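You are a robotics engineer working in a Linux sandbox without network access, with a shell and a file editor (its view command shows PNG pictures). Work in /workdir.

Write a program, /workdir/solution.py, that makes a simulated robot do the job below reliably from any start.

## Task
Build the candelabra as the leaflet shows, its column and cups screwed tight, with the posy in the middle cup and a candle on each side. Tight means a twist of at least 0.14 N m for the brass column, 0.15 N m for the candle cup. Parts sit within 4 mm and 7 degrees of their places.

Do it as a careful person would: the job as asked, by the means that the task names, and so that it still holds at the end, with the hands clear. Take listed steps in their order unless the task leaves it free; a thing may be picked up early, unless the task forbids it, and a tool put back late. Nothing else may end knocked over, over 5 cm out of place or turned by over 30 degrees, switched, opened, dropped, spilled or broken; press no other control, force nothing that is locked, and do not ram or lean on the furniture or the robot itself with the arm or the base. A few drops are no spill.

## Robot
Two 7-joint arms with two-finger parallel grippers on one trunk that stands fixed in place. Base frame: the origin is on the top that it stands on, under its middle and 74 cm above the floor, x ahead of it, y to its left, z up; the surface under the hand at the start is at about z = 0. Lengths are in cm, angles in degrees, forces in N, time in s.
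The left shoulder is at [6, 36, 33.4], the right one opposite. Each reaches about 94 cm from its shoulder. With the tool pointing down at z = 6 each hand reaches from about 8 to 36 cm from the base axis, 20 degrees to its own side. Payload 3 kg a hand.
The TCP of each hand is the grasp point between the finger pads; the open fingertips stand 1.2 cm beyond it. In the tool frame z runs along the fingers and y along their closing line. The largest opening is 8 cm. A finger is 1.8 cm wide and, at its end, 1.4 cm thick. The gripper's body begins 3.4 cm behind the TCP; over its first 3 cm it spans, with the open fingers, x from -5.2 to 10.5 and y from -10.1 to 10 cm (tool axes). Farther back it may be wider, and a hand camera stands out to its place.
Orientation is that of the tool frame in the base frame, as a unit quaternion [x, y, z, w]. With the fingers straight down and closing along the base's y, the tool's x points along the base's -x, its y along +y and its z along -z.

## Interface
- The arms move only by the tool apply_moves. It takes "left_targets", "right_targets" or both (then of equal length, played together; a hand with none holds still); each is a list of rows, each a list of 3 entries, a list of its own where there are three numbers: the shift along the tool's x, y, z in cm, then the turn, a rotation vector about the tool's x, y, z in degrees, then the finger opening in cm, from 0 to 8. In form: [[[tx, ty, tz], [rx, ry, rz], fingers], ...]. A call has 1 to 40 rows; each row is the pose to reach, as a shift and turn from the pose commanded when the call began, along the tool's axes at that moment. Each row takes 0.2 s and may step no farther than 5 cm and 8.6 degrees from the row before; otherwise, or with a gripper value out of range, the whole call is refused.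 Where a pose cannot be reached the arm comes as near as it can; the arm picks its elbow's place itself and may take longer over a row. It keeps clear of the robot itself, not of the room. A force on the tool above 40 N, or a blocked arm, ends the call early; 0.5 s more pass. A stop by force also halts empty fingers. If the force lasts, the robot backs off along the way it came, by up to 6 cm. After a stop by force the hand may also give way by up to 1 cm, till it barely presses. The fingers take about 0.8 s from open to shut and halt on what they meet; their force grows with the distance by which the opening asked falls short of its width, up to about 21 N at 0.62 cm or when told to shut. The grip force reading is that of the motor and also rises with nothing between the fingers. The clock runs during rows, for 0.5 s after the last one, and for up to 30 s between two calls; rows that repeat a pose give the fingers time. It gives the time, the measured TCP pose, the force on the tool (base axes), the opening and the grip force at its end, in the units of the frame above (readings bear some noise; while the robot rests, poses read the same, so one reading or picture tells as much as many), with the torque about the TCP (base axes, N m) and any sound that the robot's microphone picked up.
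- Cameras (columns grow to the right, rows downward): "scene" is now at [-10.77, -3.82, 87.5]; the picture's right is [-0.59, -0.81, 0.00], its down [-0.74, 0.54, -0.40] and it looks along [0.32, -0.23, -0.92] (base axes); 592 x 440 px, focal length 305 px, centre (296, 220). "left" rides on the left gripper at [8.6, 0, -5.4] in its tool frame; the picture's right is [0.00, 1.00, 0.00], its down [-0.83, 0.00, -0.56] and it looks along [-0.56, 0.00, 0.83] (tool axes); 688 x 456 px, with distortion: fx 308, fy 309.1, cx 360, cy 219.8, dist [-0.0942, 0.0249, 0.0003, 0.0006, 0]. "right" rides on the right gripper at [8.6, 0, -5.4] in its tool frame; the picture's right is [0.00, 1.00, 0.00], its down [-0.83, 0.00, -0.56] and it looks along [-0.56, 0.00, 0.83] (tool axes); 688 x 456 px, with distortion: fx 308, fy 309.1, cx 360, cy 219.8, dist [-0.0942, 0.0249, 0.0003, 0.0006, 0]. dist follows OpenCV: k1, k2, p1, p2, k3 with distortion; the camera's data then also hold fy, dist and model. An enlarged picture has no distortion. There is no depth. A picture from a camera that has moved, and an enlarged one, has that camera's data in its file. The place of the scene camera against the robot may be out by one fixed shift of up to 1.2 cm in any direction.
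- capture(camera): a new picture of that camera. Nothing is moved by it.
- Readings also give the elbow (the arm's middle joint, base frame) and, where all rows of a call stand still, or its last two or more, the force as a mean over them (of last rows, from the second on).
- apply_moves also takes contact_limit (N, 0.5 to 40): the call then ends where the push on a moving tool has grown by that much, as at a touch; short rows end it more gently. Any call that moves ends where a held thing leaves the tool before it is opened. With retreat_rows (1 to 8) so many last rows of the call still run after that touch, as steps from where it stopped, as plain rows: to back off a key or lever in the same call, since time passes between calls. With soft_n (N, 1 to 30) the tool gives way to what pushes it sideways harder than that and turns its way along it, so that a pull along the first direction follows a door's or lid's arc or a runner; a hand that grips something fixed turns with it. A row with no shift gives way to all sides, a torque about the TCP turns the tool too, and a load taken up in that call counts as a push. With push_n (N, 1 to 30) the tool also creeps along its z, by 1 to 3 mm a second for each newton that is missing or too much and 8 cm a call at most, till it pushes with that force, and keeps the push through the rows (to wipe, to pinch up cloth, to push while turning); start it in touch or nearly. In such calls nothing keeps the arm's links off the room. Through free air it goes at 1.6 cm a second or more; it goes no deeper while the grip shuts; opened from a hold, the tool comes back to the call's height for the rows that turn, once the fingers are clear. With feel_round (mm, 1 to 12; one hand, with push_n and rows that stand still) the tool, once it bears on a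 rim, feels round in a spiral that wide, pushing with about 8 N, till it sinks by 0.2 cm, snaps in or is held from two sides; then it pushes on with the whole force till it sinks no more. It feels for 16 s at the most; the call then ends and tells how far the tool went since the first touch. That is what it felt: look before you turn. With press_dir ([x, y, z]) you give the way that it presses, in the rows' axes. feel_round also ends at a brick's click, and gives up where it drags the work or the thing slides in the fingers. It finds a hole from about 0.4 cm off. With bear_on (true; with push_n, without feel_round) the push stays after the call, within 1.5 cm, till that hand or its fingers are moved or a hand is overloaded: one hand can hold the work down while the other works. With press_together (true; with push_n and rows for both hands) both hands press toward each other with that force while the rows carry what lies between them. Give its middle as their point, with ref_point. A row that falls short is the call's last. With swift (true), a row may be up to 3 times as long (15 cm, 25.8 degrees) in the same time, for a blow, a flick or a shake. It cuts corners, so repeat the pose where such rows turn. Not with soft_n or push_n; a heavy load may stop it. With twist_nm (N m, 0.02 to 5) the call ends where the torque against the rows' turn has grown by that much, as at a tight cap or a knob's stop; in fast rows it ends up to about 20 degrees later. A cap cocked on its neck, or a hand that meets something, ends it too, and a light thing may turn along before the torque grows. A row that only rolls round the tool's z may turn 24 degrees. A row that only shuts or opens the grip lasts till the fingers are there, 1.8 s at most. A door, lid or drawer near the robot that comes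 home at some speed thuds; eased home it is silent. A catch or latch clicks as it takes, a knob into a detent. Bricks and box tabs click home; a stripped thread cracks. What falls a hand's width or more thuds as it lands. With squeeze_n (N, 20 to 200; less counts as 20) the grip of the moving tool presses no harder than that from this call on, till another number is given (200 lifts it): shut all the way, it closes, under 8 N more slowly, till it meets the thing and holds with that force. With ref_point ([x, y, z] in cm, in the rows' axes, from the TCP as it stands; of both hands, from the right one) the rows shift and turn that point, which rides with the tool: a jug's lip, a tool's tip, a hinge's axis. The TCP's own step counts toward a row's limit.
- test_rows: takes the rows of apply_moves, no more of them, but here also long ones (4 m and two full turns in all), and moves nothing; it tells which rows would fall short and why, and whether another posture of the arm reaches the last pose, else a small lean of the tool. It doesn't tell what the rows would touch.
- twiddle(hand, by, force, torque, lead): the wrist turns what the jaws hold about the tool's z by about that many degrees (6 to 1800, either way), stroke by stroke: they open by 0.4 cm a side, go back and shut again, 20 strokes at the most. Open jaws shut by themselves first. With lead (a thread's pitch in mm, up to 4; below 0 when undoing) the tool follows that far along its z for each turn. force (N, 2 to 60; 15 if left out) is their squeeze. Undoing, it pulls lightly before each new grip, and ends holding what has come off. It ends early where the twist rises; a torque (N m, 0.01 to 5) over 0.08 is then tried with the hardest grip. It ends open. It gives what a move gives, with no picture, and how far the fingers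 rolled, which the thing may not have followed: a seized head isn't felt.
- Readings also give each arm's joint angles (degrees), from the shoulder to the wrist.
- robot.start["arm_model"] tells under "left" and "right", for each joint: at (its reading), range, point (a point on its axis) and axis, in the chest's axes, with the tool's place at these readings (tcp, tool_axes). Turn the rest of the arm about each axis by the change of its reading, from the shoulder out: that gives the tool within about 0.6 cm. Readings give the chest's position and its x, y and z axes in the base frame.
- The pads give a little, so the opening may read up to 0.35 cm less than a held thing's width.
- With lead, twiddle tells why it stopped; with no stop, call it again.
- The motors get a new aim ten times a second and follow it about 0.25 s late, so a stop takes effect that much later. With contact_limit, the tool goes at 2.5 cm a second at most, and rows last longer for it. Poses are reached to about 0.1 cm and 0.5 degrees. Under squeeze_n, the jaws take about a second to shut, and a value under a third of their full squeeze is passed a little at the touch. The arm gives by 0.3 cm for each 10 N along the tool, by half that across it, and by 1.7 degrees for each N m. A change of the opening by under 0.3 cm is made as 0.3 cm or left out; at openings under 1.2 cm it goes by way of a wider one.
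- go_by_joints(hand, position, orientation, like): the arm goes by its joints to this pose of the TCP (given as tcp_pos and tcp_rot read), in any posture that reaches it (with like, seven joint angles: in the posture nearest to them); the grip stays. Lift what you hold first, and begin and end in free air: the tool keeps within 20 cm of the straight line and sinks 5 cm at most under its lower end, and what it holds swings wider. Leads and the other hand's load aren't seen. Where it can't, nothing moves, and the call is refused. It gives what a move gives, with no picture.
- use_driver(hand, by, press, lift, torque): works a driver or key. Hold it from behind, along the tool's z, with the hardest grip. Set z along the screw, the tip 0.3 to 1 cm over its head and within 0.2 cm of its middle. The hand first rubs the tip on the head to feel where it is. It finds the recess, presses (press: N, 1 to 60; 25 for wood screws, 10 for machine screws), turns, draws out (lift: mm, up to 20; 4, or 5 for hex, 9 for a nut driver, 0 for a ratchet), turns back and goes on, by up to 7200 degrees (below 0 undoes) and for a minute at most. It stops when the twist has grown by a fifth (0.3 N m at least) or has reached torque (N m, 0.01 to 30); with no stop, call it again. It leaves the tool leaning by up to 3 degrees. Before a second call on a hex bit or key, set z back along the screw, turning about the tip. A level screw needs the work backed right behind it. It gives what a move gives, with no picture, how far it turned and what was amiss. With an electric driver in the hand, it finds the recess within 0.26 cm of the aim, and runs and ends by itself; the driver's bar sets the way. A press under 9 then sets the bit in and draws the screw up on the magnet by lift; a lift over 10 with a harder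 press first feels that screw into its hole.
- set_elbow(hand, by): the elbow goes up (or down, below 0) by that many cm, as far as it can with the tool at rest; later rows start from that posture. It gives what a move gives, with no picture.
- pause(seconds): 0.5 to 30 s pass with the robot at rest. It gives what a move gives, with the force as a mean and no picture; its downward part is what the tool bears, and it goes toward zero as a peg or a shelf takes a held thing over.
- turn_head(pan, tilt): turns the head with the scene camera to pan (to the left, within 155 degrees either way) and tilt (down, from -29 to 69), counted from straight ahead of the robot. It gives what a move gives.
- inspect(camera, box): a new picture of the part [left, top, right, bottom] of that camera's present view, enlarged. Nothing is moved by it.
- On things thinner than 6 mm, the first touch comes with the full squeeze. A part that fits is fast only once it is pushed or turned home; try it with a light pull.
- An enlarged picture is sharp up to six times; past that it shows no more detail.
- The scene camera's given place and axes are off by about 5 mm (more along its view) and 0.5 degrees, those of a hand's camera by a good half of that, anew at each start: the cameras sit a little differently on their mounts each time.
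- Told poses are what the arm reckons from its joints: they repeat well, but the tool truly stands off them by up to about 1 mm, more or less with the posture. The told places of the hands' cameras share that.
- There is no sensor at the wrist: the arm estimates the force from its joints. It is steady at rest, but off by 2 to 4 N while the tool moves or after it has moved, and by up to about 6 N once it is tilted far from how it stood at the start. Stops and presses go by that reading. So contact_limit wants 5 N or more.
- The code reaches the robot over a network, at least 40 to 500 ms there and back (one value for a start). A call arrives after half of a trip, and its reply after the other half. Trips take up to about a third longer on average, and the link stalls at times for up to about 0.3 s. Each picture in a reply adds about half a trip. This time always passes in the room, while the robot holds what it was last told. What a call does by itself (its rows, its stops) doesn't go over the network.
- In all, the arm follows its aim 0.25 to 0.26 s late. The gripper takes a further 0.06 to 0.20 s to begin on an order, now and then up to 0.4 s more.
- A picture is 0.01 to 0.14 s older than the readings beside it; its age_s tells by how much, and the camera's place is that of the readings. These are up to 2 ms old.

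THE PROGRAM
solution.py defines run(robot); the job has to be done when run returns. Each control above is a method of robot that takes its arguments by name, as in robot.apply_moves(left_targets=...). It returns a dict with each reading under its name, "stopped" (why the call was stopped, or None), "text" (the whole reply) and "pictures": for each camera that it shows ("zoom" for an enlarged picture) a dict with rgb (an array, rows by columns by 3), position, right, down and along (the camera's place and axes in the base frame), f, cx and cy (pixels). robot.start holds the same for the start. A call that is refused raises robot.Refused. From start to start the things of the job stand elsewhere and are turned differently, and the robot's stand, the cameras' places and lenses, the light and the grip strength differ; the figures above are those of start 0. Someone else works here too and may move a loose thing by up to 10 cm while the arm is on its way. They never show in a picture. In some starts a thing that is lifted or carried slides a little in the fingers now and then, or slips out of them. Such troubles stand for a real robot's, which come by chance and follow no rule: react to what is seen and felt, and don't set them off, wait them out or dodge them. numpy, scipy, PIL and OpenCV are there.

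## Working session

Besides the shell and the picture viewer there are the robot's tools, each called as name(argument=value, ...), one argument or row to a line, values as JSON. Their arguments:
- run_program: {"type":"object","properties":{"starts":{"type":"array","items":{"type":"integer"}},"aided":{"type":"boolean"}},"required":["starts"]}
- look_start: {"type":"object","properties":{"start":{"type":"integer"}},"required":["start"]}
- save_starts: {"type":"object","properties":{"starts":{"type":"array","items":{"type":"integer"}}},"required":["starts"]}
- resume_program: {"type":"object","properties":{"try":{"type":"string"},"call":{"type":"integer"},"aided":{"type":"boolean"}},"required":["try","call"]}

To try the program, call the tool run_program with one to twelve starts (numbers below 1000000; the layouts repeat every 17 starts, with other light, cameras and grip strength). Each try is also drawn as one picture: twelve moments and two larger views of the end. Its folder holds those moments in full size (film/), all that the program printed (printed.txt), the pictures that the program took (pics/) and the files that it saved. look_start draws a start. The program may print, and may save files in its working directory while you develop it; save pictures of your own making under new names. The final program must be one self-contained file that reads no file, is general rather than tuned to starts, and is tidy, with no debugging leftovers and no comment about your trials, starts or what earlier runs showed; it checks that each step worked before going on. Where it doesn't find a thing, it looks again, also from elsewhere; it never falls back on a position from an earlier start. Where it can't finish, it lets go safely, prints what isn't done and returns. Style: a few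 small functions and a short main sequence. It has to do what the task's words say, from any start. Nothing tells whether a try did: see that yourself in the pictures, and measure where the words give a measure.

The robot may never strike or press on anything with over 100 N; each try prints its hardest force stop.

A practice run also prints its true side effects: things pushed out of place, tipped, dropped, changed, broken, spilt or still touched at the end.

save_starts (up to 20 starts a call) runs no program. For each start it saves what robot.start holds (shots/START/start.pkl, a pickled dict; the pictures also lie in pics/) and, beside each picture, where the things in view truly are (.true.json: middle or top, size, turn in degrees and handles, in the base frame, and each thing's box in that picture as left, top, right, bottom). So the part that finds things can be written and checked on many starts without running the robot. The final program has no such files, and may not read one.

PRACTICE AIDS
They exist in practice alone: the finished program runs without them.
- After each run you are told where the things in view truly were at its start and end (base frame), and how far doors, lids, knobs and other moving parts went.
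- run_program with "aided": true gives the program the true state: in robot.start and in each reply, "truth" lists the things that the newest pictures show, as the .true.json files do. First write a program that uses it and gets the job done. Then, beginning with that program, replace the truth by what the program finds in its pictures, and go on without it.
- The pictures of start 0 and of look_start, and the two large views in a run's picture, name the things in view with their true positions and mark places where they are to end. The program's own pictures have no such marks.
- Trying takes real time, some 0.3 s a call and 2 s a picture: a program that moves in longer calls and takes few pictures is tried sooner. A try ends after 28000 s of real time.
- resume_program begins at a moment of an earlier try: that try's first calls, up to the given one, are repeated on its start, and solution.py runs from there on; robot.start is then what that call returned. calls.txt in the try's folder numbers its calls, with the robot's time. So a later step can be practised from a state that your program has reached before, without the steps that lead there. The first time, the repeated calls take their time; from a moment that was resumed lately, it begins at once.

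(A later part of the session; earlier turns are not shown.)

```bash
cd /workdir && cat src/j_grips.py src/z_main.py
```

```text
# ---------------------------------------------------------------- choosing grips, ways and the site

@dataclass(eq=False)
class Grip:
    pads: np.ndarray  # the tool's pose in the part's frame, were it not drawn back
    back: float
    width: float
    cost: float = 0.0
    fits: bool = False  # whether the part can be put in its place with it

    @property
    def pose(self):
        return self.pads @ shift(z=-self.back)


def grips(z, width, leans, back=0.0, cost=0.0, fits=False, spin=0, blind=0.0):
    """Grips across the part's axis at the height z, with the fingers leaning either way from that axis.

    blind: the cost of having the camera above the part, from where its lower end is hidden.
    """
    return [Grip(shift(z=z) @ tool_down(spin, lean), back, width, cost + back + abs(lean) / 90 + blind * (lean > 0), fits)
            for lean in sorted({*leans, *np.negative(leans)})]


GRIPS = {
    FOOT: grips(3.25, 3.0, [0, 10], fits=True) + grips(3.5, 3.0, [22], 0, 1.5, True),
    COLUMN: grips(6.0, 2.6, [0], fits=True) + grips(5.9, 2.6, [20, 60, 75, 90, 110], 0.2)
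    + grips(5.9, 2.6, [42, 52], 0.5) + grips(4.7, 2.6, [55, 120], 0.4, 1.0) + grips(2.8, 2.6, [65, 90, 120], 0.4, 1.0)
    + grips(0.7, 3.0, [132], 0.5, 5.0),
    BRANCH: grips(4.3, 1.8, [0, 15], fits=True) + grips(5.95, 2.4, [0, 20, 50, 65, 80, 95], 0.5, 0.5, True, 90)
    + grips(2.5, 2.5, [60, 75, 90, 105, 120], 0.2, 1.0, spin=90),
    DISH: grips(1.0, 5.2, [0, 15], fits=True) + grips(0.9, 5.2, [0, 25, 35, 45], 0.55, 0.3, True)
    + grips(0.6, 5.2, [135, 145], 0.6),
    CUP: grips(2.5, 2.9, [0], fits=True) + grips(2.3, 2.9, [15, 70, 90, 110], 0.2)
    + grips(2.3, 2.9, [30, 42, 52], 0.55) + grips(1.9, 2.9, [135, 160], 0.5),
    CANDLE: grips(9.5, 2.1, [0, 20], 0, 0.4, True, blind=4) + grips(8.4, 2.1, [42], fits=True, blind=4)
    + grips(7.5, 2.1, [60, 75, 90, 110], 0.4, 0.3, True, blind=1),
    POSY: grips(3.9, 2.1, [62, 75, 85, 95], 0.4, fits=True, blind=4) + grips(3.5, 2.1, [52, 115], 0.55, 1.0, blind=3),
}
ENDWISE = {shape: [Grip(shift(z=shape.height / 2) @ turn('x', 90), 0.3, shape.height, 2.0)] for shape in (COLUMN, CUP)}
STEADYING = grips(2.4, 2.9, [45, 60, 75, 90], 0.3)  # round an outer cup
ROLLS = {COLUMN: 45, DISH: 30, CUP: 45}  # how far a part is turned either way over its place
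ENTRIES = {FOOT: 0.0, COLUMN: 0.8, BRANCH: PEG, DISH: 0.95, CUP: 0.7, CANDLE: 2.4, POSY: 2.4}  # how deep they go on
ALONG = turn('z', np.r_[-30:31:15, 150:211:15])  # headings in which the fingers close across the branch
HOVER, RISE, SPARE = 6.0, 3.1, 1.2
BY_TOUCH = 0.55  # the last of the way down to the bare top


def keys_for(scene, grips):
    return list(itertools.product(scene.rig.arms, grips))


def spun(thing):
    """The poses in which the thing looks as it does now."""
    return thing.pose @ turn('z', HEADINGS if thing.shape.round else [0, 180])


def round_grips(tools, rise):
    """The poses that go with each grip: itself, half drawn back, drawn back and raised."""
    return [tools, tools @ shift(z=-HOVER / 2), tools @ shift(z=-HOVER), shift(z=rise) @ tools]


def ways(keys, poses, obstacles, rise, roll=0, other=None):
    """How a part can be taken from one of the poses or left there: {(arm, grip): Plan} for the keys that work.

    roll: how far the part has to turn either way. other: the other arm's posture, if it is not at rest.
    """
    found = {}
    for arm, width in dict.fromkeys((arm, grip.width) for arm, grip in keys):
        some = [grip for user, grip in keys if user is arm and grip.width == width]
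        parts, held = np.tile(poses, (len(some), 1, 1)), np.repeat([grip.pose for grip in some], len(poses), 0)
        path = round_grips(parts @ held, rise)
        path += [parts @ turn('z', share * roll) @ held for share in (0.5, 1, 0.5, 0, -0.5, -1) if roll]
        posture = rest_posture(arm.other, poses[0, :3, 3]) if other is None else other
        costs = 4 * abs(path[0][:, 2, 1]) + 1.5 * (abs(parts[:, 2, 2] - 0.97) < 0.02)
        plans = Space(arm, obstacles, width + SPARE, other=posture).plans(
            np.stack(path, 1), costs, np.arange(len(parts)) // len(poses))
        found.update({(arm, some[group]): plan for group, plan in plans.items()})
    return found


def rise_of(thing):
    """How far a loose thing has to be lifted to come free of its stand."""
    return 2.8 if thing.shape in (BRANCH, CANDLE) and thing.tilt < 30 and thing.pose[2, 3] > 0.4 else 0.7


def plain_ways(scene, thing, table=GRIPS):
    """The ways to take a loose thing with the grips of the table."""
    return ways(keys_for(scene, table.get(thing.shape, [])), spun(thing), scene.obstacles(), rise_of(thing))


def fingertip_ways(scene, thing, arm, skew):
    """Fingertip grips, varied at random toward the most room. They meet the thing askew by up to so many degrees."""
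    some, back = GRIPS[thing.shape], 0.65
    space = Space(arm, scene.obstacles(), max(grip.width for grip in some) + 0.7 + skew / 13, margin=-0.06,
                  other=rest_posture(arm.other, thing.middle))
    which, u = np.repeat(np.arange(len(some)), 100), RANDOM.uniform(-1, 1, (100 * len(some), 4))
    for spread in (0.4, 0.25, 0.15, 0.08, 0.04):
        spin = 200 * u[:, 0] if thing.shape.round else 180 * (u[:, 0] > 0)
        pads = np.array([grip.pads for grip in some])[which] @ turn('y', 12 * u[:, 1]) @ shift(0.25 * u[:, 2])
        tools = thing.pose @ turn('z', spin) @ pads
        tools[:, :3, :3] = (turn('z', skew * u[:, 3]) @ tools)[:, :3, :3]
        options = np.stack(round_grips(tools @ shift(z=-back), rise_of(thing)), 1)
        ease = space.hand_ease(options[:, 0])
        ease[ease > 0] = space.hand_ease(options[ease > 0]).min(1)
        best = least(-ease, which, 5)
        groups, which, u = which[best], np.repeat(which[best], 8), np.repeat(u[best], 8, 0)
        u = (u + RANDOM.normal(0, spread, u.shape) * [0.15, 1, 1, 1] * (np.arange(len(u)) % 8 > 0)[:, None]).clip(-1, 1)
    return {(arm, Grip(pads[best[plan.option]], back, some[group].width, some[group].cost)): plan
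            for group, plan in space.plans(options[best], 0.0, groups).items()}


def tight_ways(scene, thing):
    """The ways to take a loose thing that has little room round it: by its ends, or with the fingertips."""
    found = plain_ways(scene, thing, ENDWISE)
    for skew in (0, 15, 30) if 45 < thing.tilt < 135 else (0,) * (thing.shape is not FOOT):
        found = found or {key: plan for arm in scene.rig.arms
                          for key, plan in fingertip_ways(scene, thing, arm, skew).items()}
    return found


def ways_in(scene, step, obstacles):
    """The ways to put a part in its place. For the middle cup, the other hand has to steady the branch."""
    shape, place = step[0], scene.place(step)
    keys = keys_for(scene, [grip for grip in GRIPS[shape] if grip.fits])
    poses, rise = spun(place), RISE + ENTRIES[shape]
    if step != (CUP, MIDDLE):
        best = ways(keys, place.pose @ ALONG, obstacles, rise, ROLLS[CUP]) if shape is CUP else {}
        for plan in best.values():
            plan.cost -= 3
        return {**ways(keys, poses, obstacles, rise, ROLLS.get(shape, 0)), **best}
    found, spins = {}, turn('z', np.r_[-45:46:15, 135:226:15])
    for cup in (scene.place((CUP, LEFT)), scene.place((CUP, RIGHT))):
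        for (helper, _), hold in ways(keys_for(scene, STEADYING), cup.pose @ spins, obstacles, 0.5).items():
            mine = [key for key in keys if key[0] is helper.other]
            for key, plan in ways(mine, poses, obstacles, rise, ROLLS[CUP], other=hold.joints[0]).items():
                plan.cost, plan.steadying = plan.cost + hold.cost, (cup, hold)
                found[key] = min(plan, found.get(key, plan), key=lambda p: p.cost)
    return found


def open_spots(obstacles, count):
    """Spots on the bare top with the most room round them."""
    spots = lattice(np.arange(10, 44, 1.5), np.arange(-66, 66, 1.5))
    low = cKDTree(obstacles[:, :2]).query(spots)[0]
    tall = cKDTree(obstacles[obstacles[:, 2] > 5, :2]).query(spots)[0]
    score = np.minimum(low, 8) + 0.5 * np.minimum(tall, norm(abs(spots) - [6, 36]) - 10).clip(None, 14)
    score -= 0.03 * norm(spots - [26, 0])
    for _ in range(count):
        spot = spots[np.argmax(score)]
        score[norm(spots - spot) < 8] = -np.inf
        yield spot


def stations(shape, obstacles, upright):
    """Places where the shape can be put down for a new grip, each as the poses that lead to the same rest."""
    tree = cKDTree(obstacles[:, :2])
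    for spot in open_spots(obstacles, 6):
        if upright:
            slants = [turn('y', slant) for slant in ((0, 12, -12) if shape is CUP else (0,))]
            options = [np.vstack([shift(*spot) @ turn('z', HEADINGS) @ slant @ shape.rested(0) for slant in slants])]
        else:
            laid = [Thing(shape, shift(*spot) @ turn('z', way) @ shape.rested(shape.lying)) for way in range(0, 360, 45)]
            options = map(spun, laid)
        for poses in options:
            if tree.query(carry(poses[0], shape.cloud[::3])[:, :2])[0].min() > 1.0:
                yield shift(z=BY_TOUCH) @ poses


@dataclass(eq=False)
class Move:
    cost: float
    thing: Thing
    arm: Arm
    grip: Grip  # none if the thing is only pushed
    take: Plan
    leave: Plan
    step: tuple = None  # none if the thing is only put down for a new grip

    @property
    def outcome(self):
        """The thing as a push or a putting down leaves it."""
        shape = self.thing.shape
        if not self.grip:
            way = (self.take.poses[0] - self.take.poses[1])[:3, 3]
            return Thing(shape, shift(*way - 0.9 * unit(way)) @ self.thing.pose)
        thing = Thing(shape, shift(z=-BY_TOUCH) @ self.leave.poses[0] @ inv(self.grip.pose))
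        return Thing(shape, shift(*thing.middle[:2])) if thing.tilt < 20 else thing


def moves(thing, here, there, step=None):
    """The moves between two places, given the ways at each."""
    return [Move(plan.cost + there[key].cost + key[1].cost, thing, *key, plan, there[key], step)
            for key, plan in here.items() if key in there]


def cheapest(options):
    return min(options, key=lambda option: option.cost)


def regrip(scene, thing, here, there):
    """A move to a station from which the thing can go to its place, or else to one with more ways than it has."""
    shape, obstacles, found, roomy = thing.shape, scene.obstacles(thing), [], []
    for upright in [True] * (shape in (COLUMN, CUP, DISH)) + [False] * (shape is not FOOT):
        for poses in stations(shape, obstacles, upright):
            first = moves(thing, here, ways(list(here), poses, obstacles, 2.0))
            onward = ways(keys_for(scene, GRIPS[shape]), shift(z=-BY_TOUCH) @ poses, obstacles, 1.0) if first else {}
            if moves(thing, onward, there):
                found.append(cheapest(first))
                found[-1].cost += cheapest(moves(thing, onward, there)).cost
            elif first and not upright:
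                roomy.append(cheapest(first))
                roomy[-1].cost -= 0.3 * len(onward)
            if len(found) > 2 or len(roomy) > 12:
                break
        if found:
            return found
    return roomy


def shoves(scene, thing):
    """Moves that push a thing with the shut fingertips to where it can be gripped. Lying things go lengthwise."""
    others, low = scene.obstacles(thing), thing.cloud[:, 2].min()
    headings = bearing(thing.pose[:3, 2]) + np.array([0, 180]) if 45 < thing.tilt < 135 else HEADINGS[::3]
    aside, up, heading, lean = lattice([-0.7, 0, 0.7], [0, 0.7], HEADINGS, [-35, -18, 0, 18, 35, 54]).T
    tree, found = cKDTree(others[others[:, 2] > low + 0.2]), []
    for far, line in itertools.product((2.5, 4.0), turn('z', headings)):
        way = line[:3, 0]
        moved, rear = Thing(thing.shape, shift(*far * way) @ thing.pose), ((thing.cloud - thing.middle) @ way).min()
        tips = shift(*thing.middle[:2], low + 1.4) @ line @ shift(rear, aside, up) @ tool_down(heading, lean) @ shift(z=-0.9)
        options = np.stack([shift(*(far - 1.1) * way) @ tips, *round_grips(shift(*-2.0 * way) @ tips, 0)[:3]], 1)
        for arm in scene.rig.arms if tree.query(moved.cloud)[0].min() > 0.3 else ():
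            posture = rest_posture(arm.other, thing.middle)
            meets = Space(arm, thing.cloud, 0.0, other=posture).hand_ease(options[:, 1:]).min(1) < 1
            plans = Space(arm, others, 0.0, other=posture).plans(options, 2 * (abs(aside) + up) + 99 * meets)
            after = replace(scene, loose=[moved if other is thing else other for other in scene.loose])
            if plans and not meets[plans[0].option]:
                easy = bool(plain_ways(after, moved))
                if easy or tight_ways(after, moved):
                    found.append(Move(plans[0].cost - far - 6 * easy, thing, arm, None, plans[0], None))
    return found


def reachable(scene, move, patience):
    """Whether there are routes from the arm's rest to the thing, back with it, and on to where it is left."""
    arm, thing, take, leave = move.arm, move.thing, move.take, move.leave
    home, other = rest_posture(arm), rest_posture(arm.other, thing.middle)
    legs = [(Space(arm, scene.obstacles(), take.opening, 0.1, other), home, take.joints[2])]
    if move.grip:
        loaded = functools.partial(Space, arm, scene.obstacles(thing), move.grip.width, 0.1,
                                   load=Thing(thing.shape, inv(move.grip.pose)))
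        later = leave.steadying[1].joints[0] if leave.steadying else rest_posture(arm.other, leave.poses[3, :3, 3])
        legs += [(loaded(other), take.joints[3], home), (loaded(later), home, leave.joints[3])]
    return all(space.route(start, goal, patience) for space, start, goal in legs[2 * bool(scene.held):])


def asides(scene, thing, here):
    """Moves that put the thing anywhere on the bare top, given the ways to take it."""
    obstacles = scene.obstacles()
    places = (poses for upright in (True, False) for poses in stations(thing.shape, obstacles, upright))
    options = (moves(thing, here, ways(list(here), poses, obstacles, 2.0)) for poses in places if here)
    return next(filter(None, options), [])


def lay_aside(scene):
    """A move that empties the hand."""
    held = scene.held
    for move in asides(scene, held.thing, {(held.arm, held.grip): held.take}):
        return move
    raise Failed(f'no room for the {held.thing.shape.name}')


def clearings(scene, thing):
    """Lists of moves that take a neighbour away, so that the thing can be gripped."""
    for other in sorted(scene.loose, key=lambda other: norm(other.middle - thing.middle))[1:4]:
        freed = replace(scene, loose=[each for each in scene.loose if each is not other])
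        if norm(other.middle - thing.middle) < 15 and (plain_ways(freed, thing) or tight_ways(freed, thing)):
            yield asides(scene, other, plain_ways(scene, other))


def forfeit(scene, arm, plan):
    """The added cost of a way that is like those that have failed."""
    return sum((miss.arm is arm) * (1.5 + 3 * (norm(between(miss.take.poses[0], plan.poses[0])[3:]) < 20))
               for miss in scene.misses)


def carries(scene, step, heres, there):
    """Lists of moves toward the step, given the ways to take each thing: straight to the place, or else by a new grip."""
    for (arm, _), plan in itertools.chain(*(here.items() for here in heres.values())):
        plan.cost += forfeit(scene, arm, plan)
    yield [move for thing, here in heres.items() for move in moves(thing, here, there, step)]
    for thing, here in heres.items():
        for arm in sorted({arm for arm, _ in here}, key=lambda arm: min(here[key].cost for key in here if key[0] is arm)):
            yield regrip(scene, thing, {key: plan for key, plan in here.items() if key[0] is arm}, there)


def choices(scene, step):
    """Lists of moves toward the step, the plainest first. A thing that can't be gripped is pushed, or else freed."""
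    held = scene.held
    things = [thing for thing in ([held.thing] if held else scene.loose) if thing.shape is step[0]]
    there = things and ways_in(scene, step, scene.obstacles(things[0] if len(things) == 1 else None))
    if not there:
        return
    failed = [(miss.arm, miss.grip) for miss in scene.misses]
    there = {key: plan for key, plan in there.items() if failed.count(key) < 2} or there
    if held:
        yield from carries(scene, step, {held.thing: {(held.arm, held.grip): held.take}}, there)
        return
    yield from carries(scene, step, {thing: plain_ways(scene, thing) for thing in things}, there)
    tight = carries(scene, step, {thing: tight_ways(scene, thing) for thing in things}, there)
    pushes = (shoves(scene, thing) for thing in things)
    yield from itertools.chain(pushes, tight) if len(scene.misses) > 1 else itertools.chain(tight, pushes)
    for thing in things:
        yield from clearings(scene, thing)


def next_steps(scene):
    """The steps that may come next, the best first. The candles go before the posy where they stand in its way."""
    if scene.due[0][0] is not POSY:
        return scene.due[:1]
    alone = replace(scene, loose=[thing for thing in scene.loose if thing.shape is POSY])
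    hindered = any(plain_ways(alone, posy) and not plain_ways(scene, posy) for posy in alone.loose)
    return scene.due[:2][::-1 if hindered else 1]


def next_move(scene, patience=500):
    """The best move toward the next step."""
    for scene.paring in range(3):
        for options in (options for step in next_steps(scene) for options in choices(scene, step)):
            for move in sorted(options, key=lambda move: move.cost)[:4]:
                if reachable(scene, move, patience):
                    return move
    if scene.held:
        return lay_aside(scene)
    shape = scene.due[0][0]
    seen = any(thing.shape is shape for thing in scene.loose)
    raise Failed(f'no way to bring a {shape.name} to its place' if seen else f'no {shape.name} is seen')


def promising_sites(scene, foot):
    """Places and headings for the candelabra, the roomiest first; the foot is best left where it stands."""
    obstacles = scene.obstacles(foot)
    spots = lattice(np.arange(10, 44, 1.5), np.arange(-48, 48, 1.5))
    spots = spots[norm(spots) > 14]
    bare = (cKDTree(obstacles[obstacles[:, 2] < 5, :2]).query(spots)[0] > 6.2) & (norm(spots - foot.middle[:2]) > 3)
    spots = np.vstack([foot.middle[:2], spots[bare]])
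    sites = np.array([shift(*spot) @ turn('z', HEADINGS[:12]) for spot in spots]).reshape(-1, 4, 4)
    studs = carry(sites, np.array([(x, 0, 0) for x in (MIDDLE, LEFT, RIGHT)]))[..., :2]
    tall = np.minimum(cKDTree(np.vstack([obstacles[obstacles[:, 2] > 16, :2], [(-1.5, 0)]])).query(studs)[0],
                      norm(abs(studs) - [6, 36]) - 16)
    score = tall.min(1).clip(None, 13) + 0.15 * tall.clip(None, 22).sum(1) + 3 * (np.arange(len(sites)) < 12)
    for thing in scene.loose:
        if thing.shape not in (FOOT, COLUMN, BRANCH):
            score += 0.3 * norm(studs - thing.middle[:2]).min(1).clip(None, 15)
    for _ in range(80):
        best = np.argmax(score)
        yield sites[best]
        apart = np.minimum(norm(studs - studs[best]).max(1), norm(studs - studs[best, [0, 2, 1]]).max(1))
        score -= 1.5 * (apart < 7) + 100 * (apart < 3.5)


def screwing_cost(scene, site):
    """How awkward it is to screw the cups on at the site; infinite if it can't be done."""
    cost = 0.0
    for step in [(CUP, MIDDLE), (CUP, RIGHT), (CUP, LEFT)]:
        trial = replace(scene, site=site, loose=[], built=STEPS[:STEPS.index(step)])
        plans = ways_in(trial, step, trial.obstacles()).values() if cost < np.inf else []
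        cost += min((plan.cost for plan in plans), default=np.inf)
    return cost


def rehearse(scene):
    """How many steps can be planned from the scene on, with moves that are easy to find."""
    if scene.held:
        spot = next(open_spots(scene.obstacles(), 1))
        scene.loose, scene.held = [*scene.loose, Thing(scene.held.thing.shape, shift(*spot))], None
    detours = 0
    while scene.due and detours < 4:
        try:
            move = next_move(scene, patience=150)
        except Failed as why:
            trace('   rehearsal:', why)
            break
        scene.loose = [thing for thing in scene.loose if thing is not move.thing] + [move.outcome] * (not move.step)
        scene.built, detours = ([*scene.built, move.step], 0) if move.step else (scene.built, detours + 1)
    return len(scene.built)


def choose_site(scene):
    """Settle where the candelabra is built: at the handiest site where all steps can be planned."""
    foot = next((thing for thing in scene.loose if thing.shape is FOOT), None)
    if foot is None:
        raise Failed('no foot is seen')
    rated, tried = [], []
    for rank, site in enumerate(promising_sites(scene, foot)):
        stays = norm(site[:2, 3] - foot.middle[:2]) < 0.1
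        rated.append((screwing_cost(scene, site) - 2 * stays + 0.1 * rank, stays, site))
        if sum(cost < np.inf for cost, *_ in rated) == 7:
            break
    for cost, stays, site in sorted(rated, key=lambda entry: entry[0])[:3]:
        loose = [thing for thing in scene.loose if not (stays and thing is foot)]
        trial = replace(scene, site=site, loose=loose, built=STEPS[:int(stays)])
        tried.append((rehearse(replace(trial)), -len(tried), trial))
        trace('site', site[:2, 3].round(1), round(bearing(site[:, 0])), 'stays' * int(stays), cost, len(rated), tried[-1][0])
        if tried[-1][0] == len(STEPS):
            break
    best = max(tried)[2]
    scene.site, scene.loose, scene.built = best.site, best.loose, best.built


# ---------------------------------------------------------------- the job

MOST_SETBACKS = 9


def wake(scene):
    """Raise the hands, calibrate their cameras and bring the arms to rest."""
    for arm in scene.rig.arms:
        arm.line(shift(z=max(42 - arm.aim[2, 3], 0)) @ arm.aim)
        arm.calibrate()
    for arm in sorted(scene.rig.arms, key=lambda arm: arm.side * arm.aim[1, 3]):
        rest(arm, UNSEEN)


def withdraw(scene):
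    """Forget a load that is no longer in the fingers, and bring both arms to rest."""
    for arm in sorted(scene.rig.arms, key=lambda arm: arm.aim[2, 3]):
        if arm.load:
            arm.grip(0)
        if arm.load and arm.gap < 0.8:
            arm.load = scene.held = None
        if not arm.load:
            arm.grip(max(arm.gap, 4))
        if scene.clutter is not None:
            rest(arm, scene.obstacles())


def take_stock(scene, setbacks):
    """Look over the top. As long as nothing is built on the foot, its site is chosen anew if it has moved."""
    before = scene.site
    withdraw(scene)
    survey(scene, 50 - 3 * (setbacks % 3))
    if len(scene.built) == 1 and norm(before[:3, 3] - scene.site[:3, 3]) > 2:
        scene.loose, scene.built = [*scene.loose, scene.place(STEPS[0])], []
    if not scene.built and not (scene.held and scene.held.thing.shape is FOOT):
        choose_site(scene)


def build(scene):
    """Plan and make one move after another; after each setback and at the end, look over the top anew."""
    setbacks, known = 0, False
    for _ in range(45):
        move, built = None, len(scene.built)
        try:
            if not known or not scene.due:
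                take_stock(scene, setbacks)
            if not scene.due:
                return
            known = True
            checkpoint(scene)  # DEV
            move = next_move(scene)
            carry_out(scene, move)
        except (Failed, ValueError) as why:
            print('Setback:', why)
            trace_error(why)  # DEV
            setbacks, known = setbacks + 1, False
            scene.misses += (move,) if move else ()
        if len(scene.built) > built:
            scene.misses = ()
        if setbacks > MOST_SETBACKS:
            return


def empty_hands(scene):
    """Put down what is still in a hand."""
    if scene.held and scene.held.arm.gap > 0.8:
        carry_out(scene, lay_aside(scene))


def report(scene):
    faults = [f'a {shape.name} is not in place' for shape, _ in scene.due]
    faults += [f'a {shape.name} was not felt to get tight' for shape, _ in scene.slack]
    print('Not done: ' + '; '.join(faults) if faults else 'The candelabra is built.')


def run(robot):
    scene = Scene(Rig(robot))
    for phase in (wake, build, empty_hands, withdraw):
        try:
            phase(scene)
        except Failed as why:
            print('Setback:', why)
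    report(scene)
```

```bash
cd /workdir && cat src/k_work.py src/i_scene.py
```

```text
# ---------------------------------------------------------------- handling the parts

SUPPORTS = {COLUMN: FOOT, BRANCH: COLUMN, DISH: SEAT_TOP, CUP: DISH, CANDLE: CUP, POSY: CUP}
TIPS = {COLUMN: BOSS, CUP: STUD}  # what a screwed part is aimed at
RUNS = {COLUMN: 0.53, CUP: 0.4}  # how far their threads run
TURNS = {COLUMN: 1335, CUP: 1350}  # how many degrees they run freely after the first stroke
NIP = 20
PRESSES = {COLUMN: 0.35, CUP: 0.03}  # pressed down, the foot holds still against the column's twist


def around(thing, margin):
    return np.vstack([thing.cloud + margin, thing.cloud - margin])


def play_of(thing, wider):
    """How far a part of the candelabra may be out: the branch is loose in the column, and so is all that it bears."""
    return [0.3 * wider] * 2 + ([0.3, 2, 2, 0] if thing.middle[2] > LEVELS[BRANCH] else [0.15, 0.3, 0.3, 0])


def sight(arm, thing):
    """The pose of a part of the candelabra from a close picture, or else from a wider one."""
    for wider in (1, 2.5):
        picture = arm.picture(around(thing, 1.2 * wider))
        pose, quality = search(thing.shape, thing.pose, [picture], play_of(thing, wider))
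        share = colour_share(Thing(thing.shape, pose), [picture])
        trace('sight', thing.shape, thing.pose, pose, quality, share, [picture])
        if quality > 0.35 and share > 0.4:
            return pose
    raise Failed(f'the {thing.shape.name} is not in its place')


def track(arm, part):
    """The pose of a part between the open fingers; a poor fit leaves it as it was."""
    picture = arm.picture(around(part, 1.2))
    pose, quality = refine(part.shape, part.pose, [picture], play_of(part, 1))
    trace('sight', part.shape, part.pose, pose, quality, 0, [picture])
    return pose if quality > 0.45 else part.pose


def travel(scene, arm, q):
    """Bring the arm to the posture, once the other one has made room; it may have to make room for that first."""
    obstacles, spot = scene.obstacles(), arm.chain.frames(q)[2][:3, 3]
    try:
        rest(arm.other, obstacles, spot)
    except Failed:
        rest(arm, obstacles)
        rest(arm.other, obstacles, spot)
    go(arm, q, obstacles)


def ease_to(arm, pose):
    """Go gently to the pose; tells whether the tool got there. As the force is only estimated, it tries twice."""
    for _ in range(2):
        arm.line(pose, pace=0.5, contact_limit=9)
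        if arm.is_at(pose, 0.3):
            return True
        trace('eased', between(arm.measured, pose), arm.reading('wrist_force'), arm.rig.now['stopped'])
    return False


def other_fits(thing, picture):
    """Fits for a thing that does not rest as it seemed to from afar: it may lean, and a small one may lie any way."""
    shape = thing.shape
    pose, quality = search(shape, thing.pose, [picture], [0.3, 0.3, 0.3, 6, 6, 3])
    yield pose, quality - 0.1
    for rest in shape.rests if shape in (DISH, CUP) else ():
        for heading in HEADINGS if rest[0] % 180 else [0]:
            start = shift(*thing.middle[:2]) @ turn('z', heading) @ shape.rested(*rest)
            yield refine(shape, start, [picture], [0.3, 0.3, 0.06, 0, 0, 6])


def look_again(arm, thing):
    """The pose of a loose thing, from close by. It may stand on another level, or lie the other way round."""
    picture, dip = arm.picture(around(thing, 1.5)), 1.5 * (thing.shape is POSY)
    levels = [0.0] + [z for z in (-0.8, 0.8) if thing.shape in (DISH, CUP) and thing.cloud[:, 2].min() + z > -0.3]
    fits = [search(thing.shape, shift(z=z) @ pose, [picture], [0.3, 0.3, 0.06, dip, dip, 3])
            for z in levels for pose in either_way(thing)]
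    if thing.shape.colour == 'brass' and max(quality for _, quality in fits) < 0.7:
        fits += [fit for fit in other_fits(thing, picture) if fit[1] > 0.7]
    pose, quality = max(fits, key=lambda fit: fit[1] + 0.05 * (fit is fits[0]))
    share = colour_share(Thing(thing.shape, pose), [picture])
    trace('look', thing.shape, thing.pose, pose, quality, share, [picture])
    if quality > 0.35 and share > 0.5:
        return pose
    if thing.shape is POSY and colour_share(Thing(BLOOMS, thing.pose), [picture]) > 0.7:
        return thing.pose
    raise Failed(f'the {thing.shape.name} is not where it was seen')


def take(scene, move):
    """Take the move's thing; tells whether it lay near enough to where the plan had it."""
    arm, thing, plan = move.arm, move.thing, move.take
    travel(scene, arm, plan.joints[2])
    arm.grip(plan.opening)
    before, thing.close = thing.pose, False
    thing.pose, thing.close = look_again(arm, thing), True
    poses = thing.pose @ inv(before) @ plan.poses
    if norm(between(plan.poses[0], poses[0])[3:]) > 15 or Space(arm, scene.obstacles()).hand_ease(poses).min() < 0:
        return False
    arm.line(poses[2])
    if ease_to(arm, poses[0]):
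        arm.grip(0, squeeze_n=200)
    trace('gap', arm.gap, move.grip.width)
    if not -0.8 < arm.gap - move.grip.width < 0.5:
        arm.grip(plan.opening)
        arm.line(poses[2])
        raise Failed(f'the {thing.shape.name} could not be gripped')
    arm.load, scene.held = Thing(thing.shape, inv(move.grip.pose)), move
    scene.loose.remove(thing)
    if arm.line(poses[3], pace=0.7):
        raise Failed(f'the {thing.shape.name} could not be lifted')
    return True


def shove(scene, move):
    """Push the move's thing along the top."""
    arm, thing, plan = move.arm, move.thing, move.take
    travel(scene, arm, plan.joints[3])
    before, thing.pose = thing.middle, look_again(arm, thing)
    end, start, _, above = shift(*thing.middle - before) @ plan.poses
    arm.grip(0)
    if ease_to(arm, start):
        arm.line(end, pace=0.25, contact_limit=10)
        thing.pose = move.outcome.pose
        arm.line(start, pace=1.0)
    arm.line(above)
    arm.grip(4)
    scene.misses = ()


def fit_load(load, tool, picture):
    """The load's pose in the tool frame. The farther it seems to have slid, the better that has to show."""
    def fitted(start):
        pose, quality = refine(load.shape, tool @ start, [picture], [0.25, 0.02, 0.25, 0.5, 3, 0.5], tool)
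        slid = norm(Thing(load.shape, inv(tool) @ pose).middle - load.middle)
        return quality - 0.03 * slid, quality > 0.4 + 0.2 * min(slid, 1.2), inv(tool) @ pose

    slides = [0, -0.8, -1.6, -2.4, 0.8] if load.shape in (COLUMN, CANDLE, POSY) else [0]
    fits = [fitted(load.pose @ shift(z=slide)) for slide in slides]
    if load.shape is not POSY and max(fit[0] for fit in fits) < 0.62:
        x, z, tilt = lattice([-0.6, 0, 0.6], [-0.5, 0, 0.5, 1.0], [-14, -7, 0, 7, 14]).T
        fits += map(fitted, shift(x, 0, z) @ turn('y', tilt) @ load.pose)
    merit, plain, pose = max(fits, key=lambda fit: fit[0] + 0.05 * (fit is fits[0]))
    trace('load', load.shape, tool @ load.pose, tool @ pose, merit, plain, [picture])
    return pose if plain else load.pose


def see_load(arm):
    """Measure how the load sits in the fingers."""
    held = Thing(arm.load.shape, arm.pose @ arm.load.pose)
    sunk = held.cloud - 2.4 * UP * (held.shape in (COLUMN, CANDLE, POSY))
    picture = arm.picture(np.vstack([around(held, 1.0), sunk]))
    picture.covered[:] = 0
    if arm.gap < 0.8:
        raise Failed(f'the {held.shape.name} was lost')
    arm.load.pose = fit_load(arm.load, arm.pose, picture)


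def best_view(scene, arm, pose, thing):
    """The tool's pose, near the given one, from which the thing shows best past the fingers and their load."""
    steps = lattice(np.arange(-8, 9, 4.0), np.arange(-8, 9, 4.0))
    poses, space = shift(*steps.T) @ pose, Space(arm, scene.obstacles(), margin=0.3)
    q, miss = arm.chain.follow(np.tile(arm.joints, (len(poses), 1)), poses)
    view = arm.view(arm.lens, pose)
    top = thing.cloud[thing.cloud[:, 2] > thing.cloud[:, 2].max() - 2]
    shown = view.shows(view.project(top - np.insert(steps, 2, 0, axis=1)[:, None]), 25).mean(1)
    halfway = space.hand_ease(shift(*steps.T / 2) @ pose)
    free = (np.minimum(space.ease(q), halfway) >= 1) & (miss < 0.1) | (norm(steps) == 0)
    return poses[np.argmax(np.where(free, shown.clip(0, 0.7) - 0.02 * norm(steps), -1))]


def hover(arm, place):
    """The tool's pose that has the load over the place."""
    return shift(z=RISE + ENTRIES[arm.load.shape]) @ place @ inv(arm.load.pose)


def find_place(scene, move):
    """Look, with the part in hand, at what it goes on; gives the pose that the part is to have there."""
    arm, (shape, x) = move.arm, move.step
    place = move.leave.poses[0] @ inv(move.grip.pose)
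    if shape is FOOT:
        return place
    support = scene.place((SUPPORTS[shape], x))
    for wider in (1, 2.5, 1):
        pictures = []
        for roll in sorted({ROLLS.get(shape, 0), -ROLLS.get(shape, 0)}):
            arm.line(best_view(scene, arm, hover(arm, place @ turn('z', roll)), support))
            pictures.append(arm.picture(around(support, 1.4 * wider)))
        pose, quality = search(support.shape, support.pose, pictures, play_of(support, wider))
        trace('support', support.shape, support.pose, pose, quality, 0, pictures)
        if quality > 0.58 and wider == 1:
            break
        if quality > 0.45 and wider > 1:
            support.pose = pose
    if quality < 0.42:
        raise Failed(f'the {support.shape.name} is not where it was seen')
    if shape in TIPS:
        before = pose  # DEV
        pose, quality = refine(TIPS[shape], pose, pictures, [0.07, 0.07, 0.04, 0, 0, 0], reach=0.25)
        trace('tip', (pose - before)[:3, 3], quality)
    top = (pose @ shift(z=TIPS.get(shape, support.shape).height))[:3, 3]
    scene.note(x, top)
    return shift(*top - ENTRIES[shape] * UP - place[:3, 3]) @ place


def lower(arm, place, entry, level):
    """Lower the load to a little under the level above its place; gives how far short of the level it stopped."""
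    goal = shift(z=level) @ place @ inv(arm.load.pose)
    clear = entry - level + 0.5
    arm.line(shift(z=max(clear, arm.pose[2, 3] - goal[2, 3] - 1)) @ goal, pace=1.5)
    arm.line(shift(z=clear) @ goal, pace=1.0)
    for _ in range(2):
        arm.line(shift(z=-0.15 if level else -0.3 - 0.2 * entry) @ goal, pace=0.1, contact_limit=6)
        short = arm.measured[2, 3] - goal[2, 3]
        trace('lowered', short, arm.reading('wrist_force'), arm.rig.now['stopped'])
        if short < 0.1:
            break
    return short


def feel_in(arm, place):
    """Feel round for the hole and push the load home; gives how high above the place it ends."""
    arm.play([np.zeros(6)] * 2, push_n=9, feel_round=4, press_dir=(-arm.aim[2, :3]).tolist())
    trace('felt', (arm.measured @ arm.load.pose - place)[:3, 3], arm.rig.now['stopped'])
    return (arm.measured @ arm.load.pose - place)[2, 3]


def slip_on(arm, place):
    """Put the load over its stud or into its socket; tells whether it went home."""
    entry = ENTRIES[arm.load.shape]
    short = lower(arm, place, entry, 0.0)
    if short > 0.35 and entry >= PEG:
        short = feel_in(arm, place)
    return short < 0.35


def start_thread(arm, place):
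    """Set the load on its stud with a first stroke; tells whether the stud is in it."""
    shape, shares = arm.load.shape, np.linspace(0, 1, 13)[1:]
    run, roll = RUNS[shape], ROLLS[shape]
    if lower(arm, place @ turn('z', roll), ENTRIES[shape], run) > 0.6:
        return False
    arm.through([shift(z=-0.06 * t) @ about(place, -2 * roll * t) @ arm.aim for t in shares])
    seat = shift(z=LEVELS[shape] - LEVELS[SUPPORTS[shape]])
    try:
        home = sight(arm, Thing(SUPPORTS[shape], place @ inv(seat))) @ seat
    except Failed:
        home = place
    offset = (inv(home) @ arm.pose @ arm.load.pose)[:3, 3]
    trace('on stud', offset, (arm.pose @ arm.load.pose - place)[:3, 3])
    if offset[2] < (run + ENTRIES[shape]) / 2 + 0.03 and norm(offset[:2]) < 0.35:
        return True
    arm.through([about(place, 2 * roll * t) @ arm.aim for t in shares])
    return False


def stroke(arm, grip, part, degrees, **options):
    """Grip the part, turn it clockwise and let go; gives how far it turned and the twist that it took."""
    start = part.pose @ grip.pose
    back = between(arm.aim, start)
    roll = back * [0, 0, 0, 0, 0, 1]
    arm.play([*np.linspace(0, roll, 2 + int(abs(back[5]) / 23.5))[1:], (roll + back) / 2, back])
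    arm.grip(0, squeeze_n=28)
    if arm.gap < grip.width - 0.8:
        raise Failed(f'the {part.shape.name} has come off')
    shares = (0.1, 0.3, 0.55, 0.8, 0.95, 1)
    arm.play([(0, 0, PRESSES[part.shape] * min(5 * t, 1), 0, 0, degrees * t) for t in shares], **options)
    turned, wound = between(start, arm.measured)[5], arm.reading('ft_torque')[2]
    force = arm.reading('wrist_force')  # DEV
    arm.grip(grip.width + 0.8)
    trace('stroke', round(turned, 1), 'twist', wound - arm.reading('ft_torque')[2], 'F', force - arm.reading('wrist_force'),
          part.pose[:3, 3], round(part.tilt, 1), 'spring', between(start, arm.measured)[5] - turned, 'abs', wound)
    return turned, wound - arm.reading('ft_torque')[2]


def screw(scene, arm, grip, part):
    """Run the part down in long strokes and nip it up in short ones; tells whether it got tight.

    The squeeze is such that the fingers slip at a twist somewhat over the one asked. Single readings of the twist are
    noisy, so they are summed. In the nips the fingers close across the branch, which keeps it from swinging away.
    """
    roll, run, total, felt = ROLLS[part.shape], TURNS[part.shape], 0.0, 0.0
    across = (bearing((inv(part.pose) @ scene.site)[:3, 0]) + roll + 90) % 180 - 90 - roll
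    nip = turn('z', np.clip(across + NIP / 2, NIP - 2 * roll, 0))
    for _ in range(42):
        if run - total < NIP or felt > 0.12:
            turned, twist = stroke(arm, grip, Thing(part.shape, part.pose @ nip), NIP)
        else:
            turned, twist = stroke(arm, grip, part, min(2 * roll, run - total))
        total, felt = total + turned, max(felt + twist - 0.07, 0)
        if felt > 0.4 and total > 0.8 * run:
            return True
        part.pose = track(arm, part)
    return False


def release(scene, arm, opening):
    arm.grip(opening)
    arm.load = scene.held = None


def let_go(scene, arm, opening):
    """Open the fingers and draw them back."""
    release(scene, arm, opening)
    arm.line(arm.aim @ shift(z=-HOVER), pace=1.5)


def put_down(scene, move):
    """Put the load on the bare top."""
    arm, shape = move.arm, move.thing.shape
    travel(scene, arm, move.leave.joints[3])
    see_load(arm)
    if lower(arm, shift(z=-BY_TOUCH) @ move.leave.poses[0] @ inv(move.grip.pose), 0.0, 0.0) > 0.8:
        arm.line(move.leave.poses[3])
        raise Failed(f'the {shape.name} could not be put down')
    let_go(scene, arm, move.leave.opening)
    scene.loose.append(move.outcome)


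def steady(scene, arm, cup, plan):
    """Put the fingers loosely round an outer cup, so that the branch can't turn."""
    travel(scene, arm, plan.joints[2])
    arm.grip(plan.opening)
    seen = Thing(CUP, sight(arm, Thing(SCONCE, cup.pose))).middle
    poses = shift(*seen - cup.middle) @ plan.poses
    scene.note(carry(inv(scene.site), seen[None])[0, 0], seen)
    arm.line(poses[2])
    if not ease_to(arm, poses[0]):
        arm.line(poses[2])
        raise Failed('the branch could not be steadied')
    arm.grip(3.15)


def set_on(scene, move):
    """Bring the load to its place; gives the place. After two misses it aims a little to each side."""
    arm, shape = move.arm, move.step[0]
    see_load(arm)
    for aside in [(0, 0), (0, 0), (0.2, 0), (-0.2, 0), (0, 0.2), (0, -0.2)]:
        place = find_place(scene, move)
        place = shift(*carry(turn('z', bearing(arm.aim[:, 1]) - 90), np.r_[aside, 0][None])[0]) @ place
        see_load(arm)
        if (start_thread if shape in RUNS else slip_on)(arm, place):
            return place
        arm.line(shift(z=ENTRIES[shape] + 1) @ arm.aim, pace=0.5)
        arm.line(hover(arm, place))
    raise Failed(f'the {shape.name} does not go into its place')


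def fit(scene, move):
    """Make the load a part of the candelabra."""
    arm, step = move.arm, move.step
    if move.leave.steadying:
        steady(scene, arm.other, *move.leave.steadying)
        go(arm, move.leave.joints[3], scene.obstacles())
    else:
        travel(scene, arm, move.leave.joints[3])
    part = Thing(step[0], set_on(scene, move))
    if part.shape in RUNS:
        release(scene, arm, move.grip.width + 0.8)
        part.pose = shift(z=RUNS[part.shape] / 2) @ part.pose @ turn('z', ROLLS[part.shape])
        part.pose = track(arm, part)
        scene.slack += (step,)
    scene.built = [*scene.built, step]
    if part.shape in RUNS and screw(scene, arm, move.grip, part):
        scene.slack = scene.slack[:-1]
    let_go(scene, arm, move.leave.opening)
    seen = sight(arm, part)
    if part.shape not in (CANDLE, POSY):
        scene.note(step[1], seen[:3, 3])
    if move.leave.steadying:
        rest(arm, scene.obstacles())
        let_go(scene, arm.other, move.leave.opening)


def carry_out(scene, move):
    trace('move', move)
    if not move.grip:
        shove(scene, move)
    elif scene.held or take(scene, move):
        (fit if move.step else put_down)(scene, move)


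# ---------------------------------------------------------------- the work top

LEVELS = {FOOT: 0.0, COLUMN: BOSS_Z, BRANCH: BOSS_Z + COLUMN.height - PEG}
LEVELS[SEAT_TOP], LEVELS[DISH] = LEVELS[BRANCH], LEVELS[BRANCH] + SEAT_Z
LEVELS[CUP] = LEVELS[DISH] + 0.25
LEVELS[CANDLE] = LEVELS[POSY] = LEVELS[CUP] + CUP_FLOOR
LEFT, MIDDLE, RIGHT = -ARM_X, 0.0, ARM_X
STEPS = [(FOOT, MIDDLE), (COLUMN, MIDDLE), (BRANCH, MIDDLE), (DISH, MIDDLE), (DISH, LEFT), (DISH, RIGHT),
         (CUP, LEFT), (CUP, RIGHT), (CUP, MIDDLE), (POSY, MIDDLE), (CANDLE, LEFT), (CANDLE, RIGHT)]


@dataclass(eq=False)
class Scene:
    """What is known of the top. site: the candelabra's place, with x along the branch; built: its steps so far."""
    rig: Rig
    clutter: np.ndarray = None
    stands: list = ()
    loose: list = ()
    built: list = ()
    site: np.ndarray = None
    held: 'Move' = None  # the move whose thing is in a hand
    misses: tuple = ()  # the moves with which the present step has failed
    slack: tuple = ()  # the steps whose part is on its thread, but was not felt to get tight
    paring: int = 0  # by how many cm the clutter is taken to be slimmer than it looks

    def place(self, step):
        return Thing(step[0], self.site @ shift(step[1], 0, LEVELS[step[0]]))

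    def note(self, x, point):
        """Correct the site by a point that was seen on the upright line through the stud at x."""
        if x:
            self.site = self.site @ turn('z', bearing(carry(inv(self.site), point[None])[0] / x))
        else:
            self.site = shift(*(point - self.site[:3, 3])[:2]) @ self.site

    @property
    def due(self):
        return [step for step in STEPS if step not in self.built]

    @property
    def things(self):
        return [*self.stands, *self.loose, *map(self.place, self.built)]

    def obstacles(self, without=None):
        clutter = functools.reduce(lambda points, _: pared(points), range(self.paring), self.clutter)
        return np.vstack([FIXTURES, clutter] + [thing.cloud for thing in self.things if thing is not without])


def find_site(scene, hulls, pictures):
    """Find anew where the foot stands and how the branch is turned."""
    places = [scene.site] + [foot.pose for foot in find([FOOT], hulls, pictures, scene.stands)]
    fits = [refine(FOOT, place, pictures, [0.3, 0.3, 0, 0, 0, 0]) for place in places]
    foot = max(fits, key=lambda fit: fit[1] * colour_share(Thing(FOOT, fit[0]), pictures))[0]
    scene.site = shift(*foot[:2, 3]) @ turn('z', bearing(scene.site[:, 0]))
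    if (BRANCH, MIDDLE) in scene.built:
        sites = scene.site @ turn('z', np.arange(-90, 90, 2))
        scene.site = max(sites, key=lambda site: colour_share(Thing(BRANCH, site @ shift(z=LEVELS[BRANCH])), pictures))


def still_there(scene, step, pictures):
    """Whether a built part is seen in its place. Only what may come off easily is looked at."""
    holder = (CUP, step[1]) if step[0] is DISH else step
    if step[0] not in (CANDLE, POSY) and holder in scene.built and holder not in scene.slack:
        return True
    pose, quality = refine(step[0], scene.place(step).pose, pictures, [0.3, 0.3, 0.2, 2, 2, 0])
    share = colour_share(Thing(BLOOMS if step[0] is POSY else step[0], pose), pictures)
    trace('there', step[0].name, step[1], quality, share)
    return share > 0.55 and (quality > 0.52 or step[0] in (CANDLE, POSY))


def same(a, b):
    """Whether two sightings are of one thing at one place, whichever way round."""
    return a.shape is b.shape and norm(a.middle - b.middle) < 0.9 and abs(a.pose[:3, 2] @ b.pose[:3, 2]) > 0.98


def survey(scene, height):
    """Look over the whole top and note where everything is. A close look counts for more, while it still agrees."""
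    pictures = overview(scene.rig, height)
    hulls = colour_hulls(pictures)
    known, scene.stands, scene.loose = scene.loose, find(STANDS, hulls, pictures, []), []
    if scene.built:
        find_site(scene, hulls, pictures)
        scene.built = [step for step in scene.built if still_there(scene, step, pictures)]
        scene.slack = tuple(step for step in scene.slack if step in scene.built)
    wanted = [shape for shape, _ in scene.due]
    if scene.held:
        wanted.remove(scene.held.thing.shape)
    for askew, shape in itertools.product((False, True), dict.fromkeys(KIT)):
        missing = wanted.count(shape) - sum(thing.shape is shape for thing in scene.loose)
        scene.loose += find([shape] * missing, hulls, pictures, scene.things, askew)
    scene.loose = [next((old for old in known if old.close and same(old, thing)), thing) for thing in scene.loose]
    scene.clutter = clutter_in(pictures, scene.things)
    trace('survey', scene.rig.now['t'], [(t.shape.name, *t.middle.round(1).tolist(), round(t.tilt)) for t in scene.loose])
```

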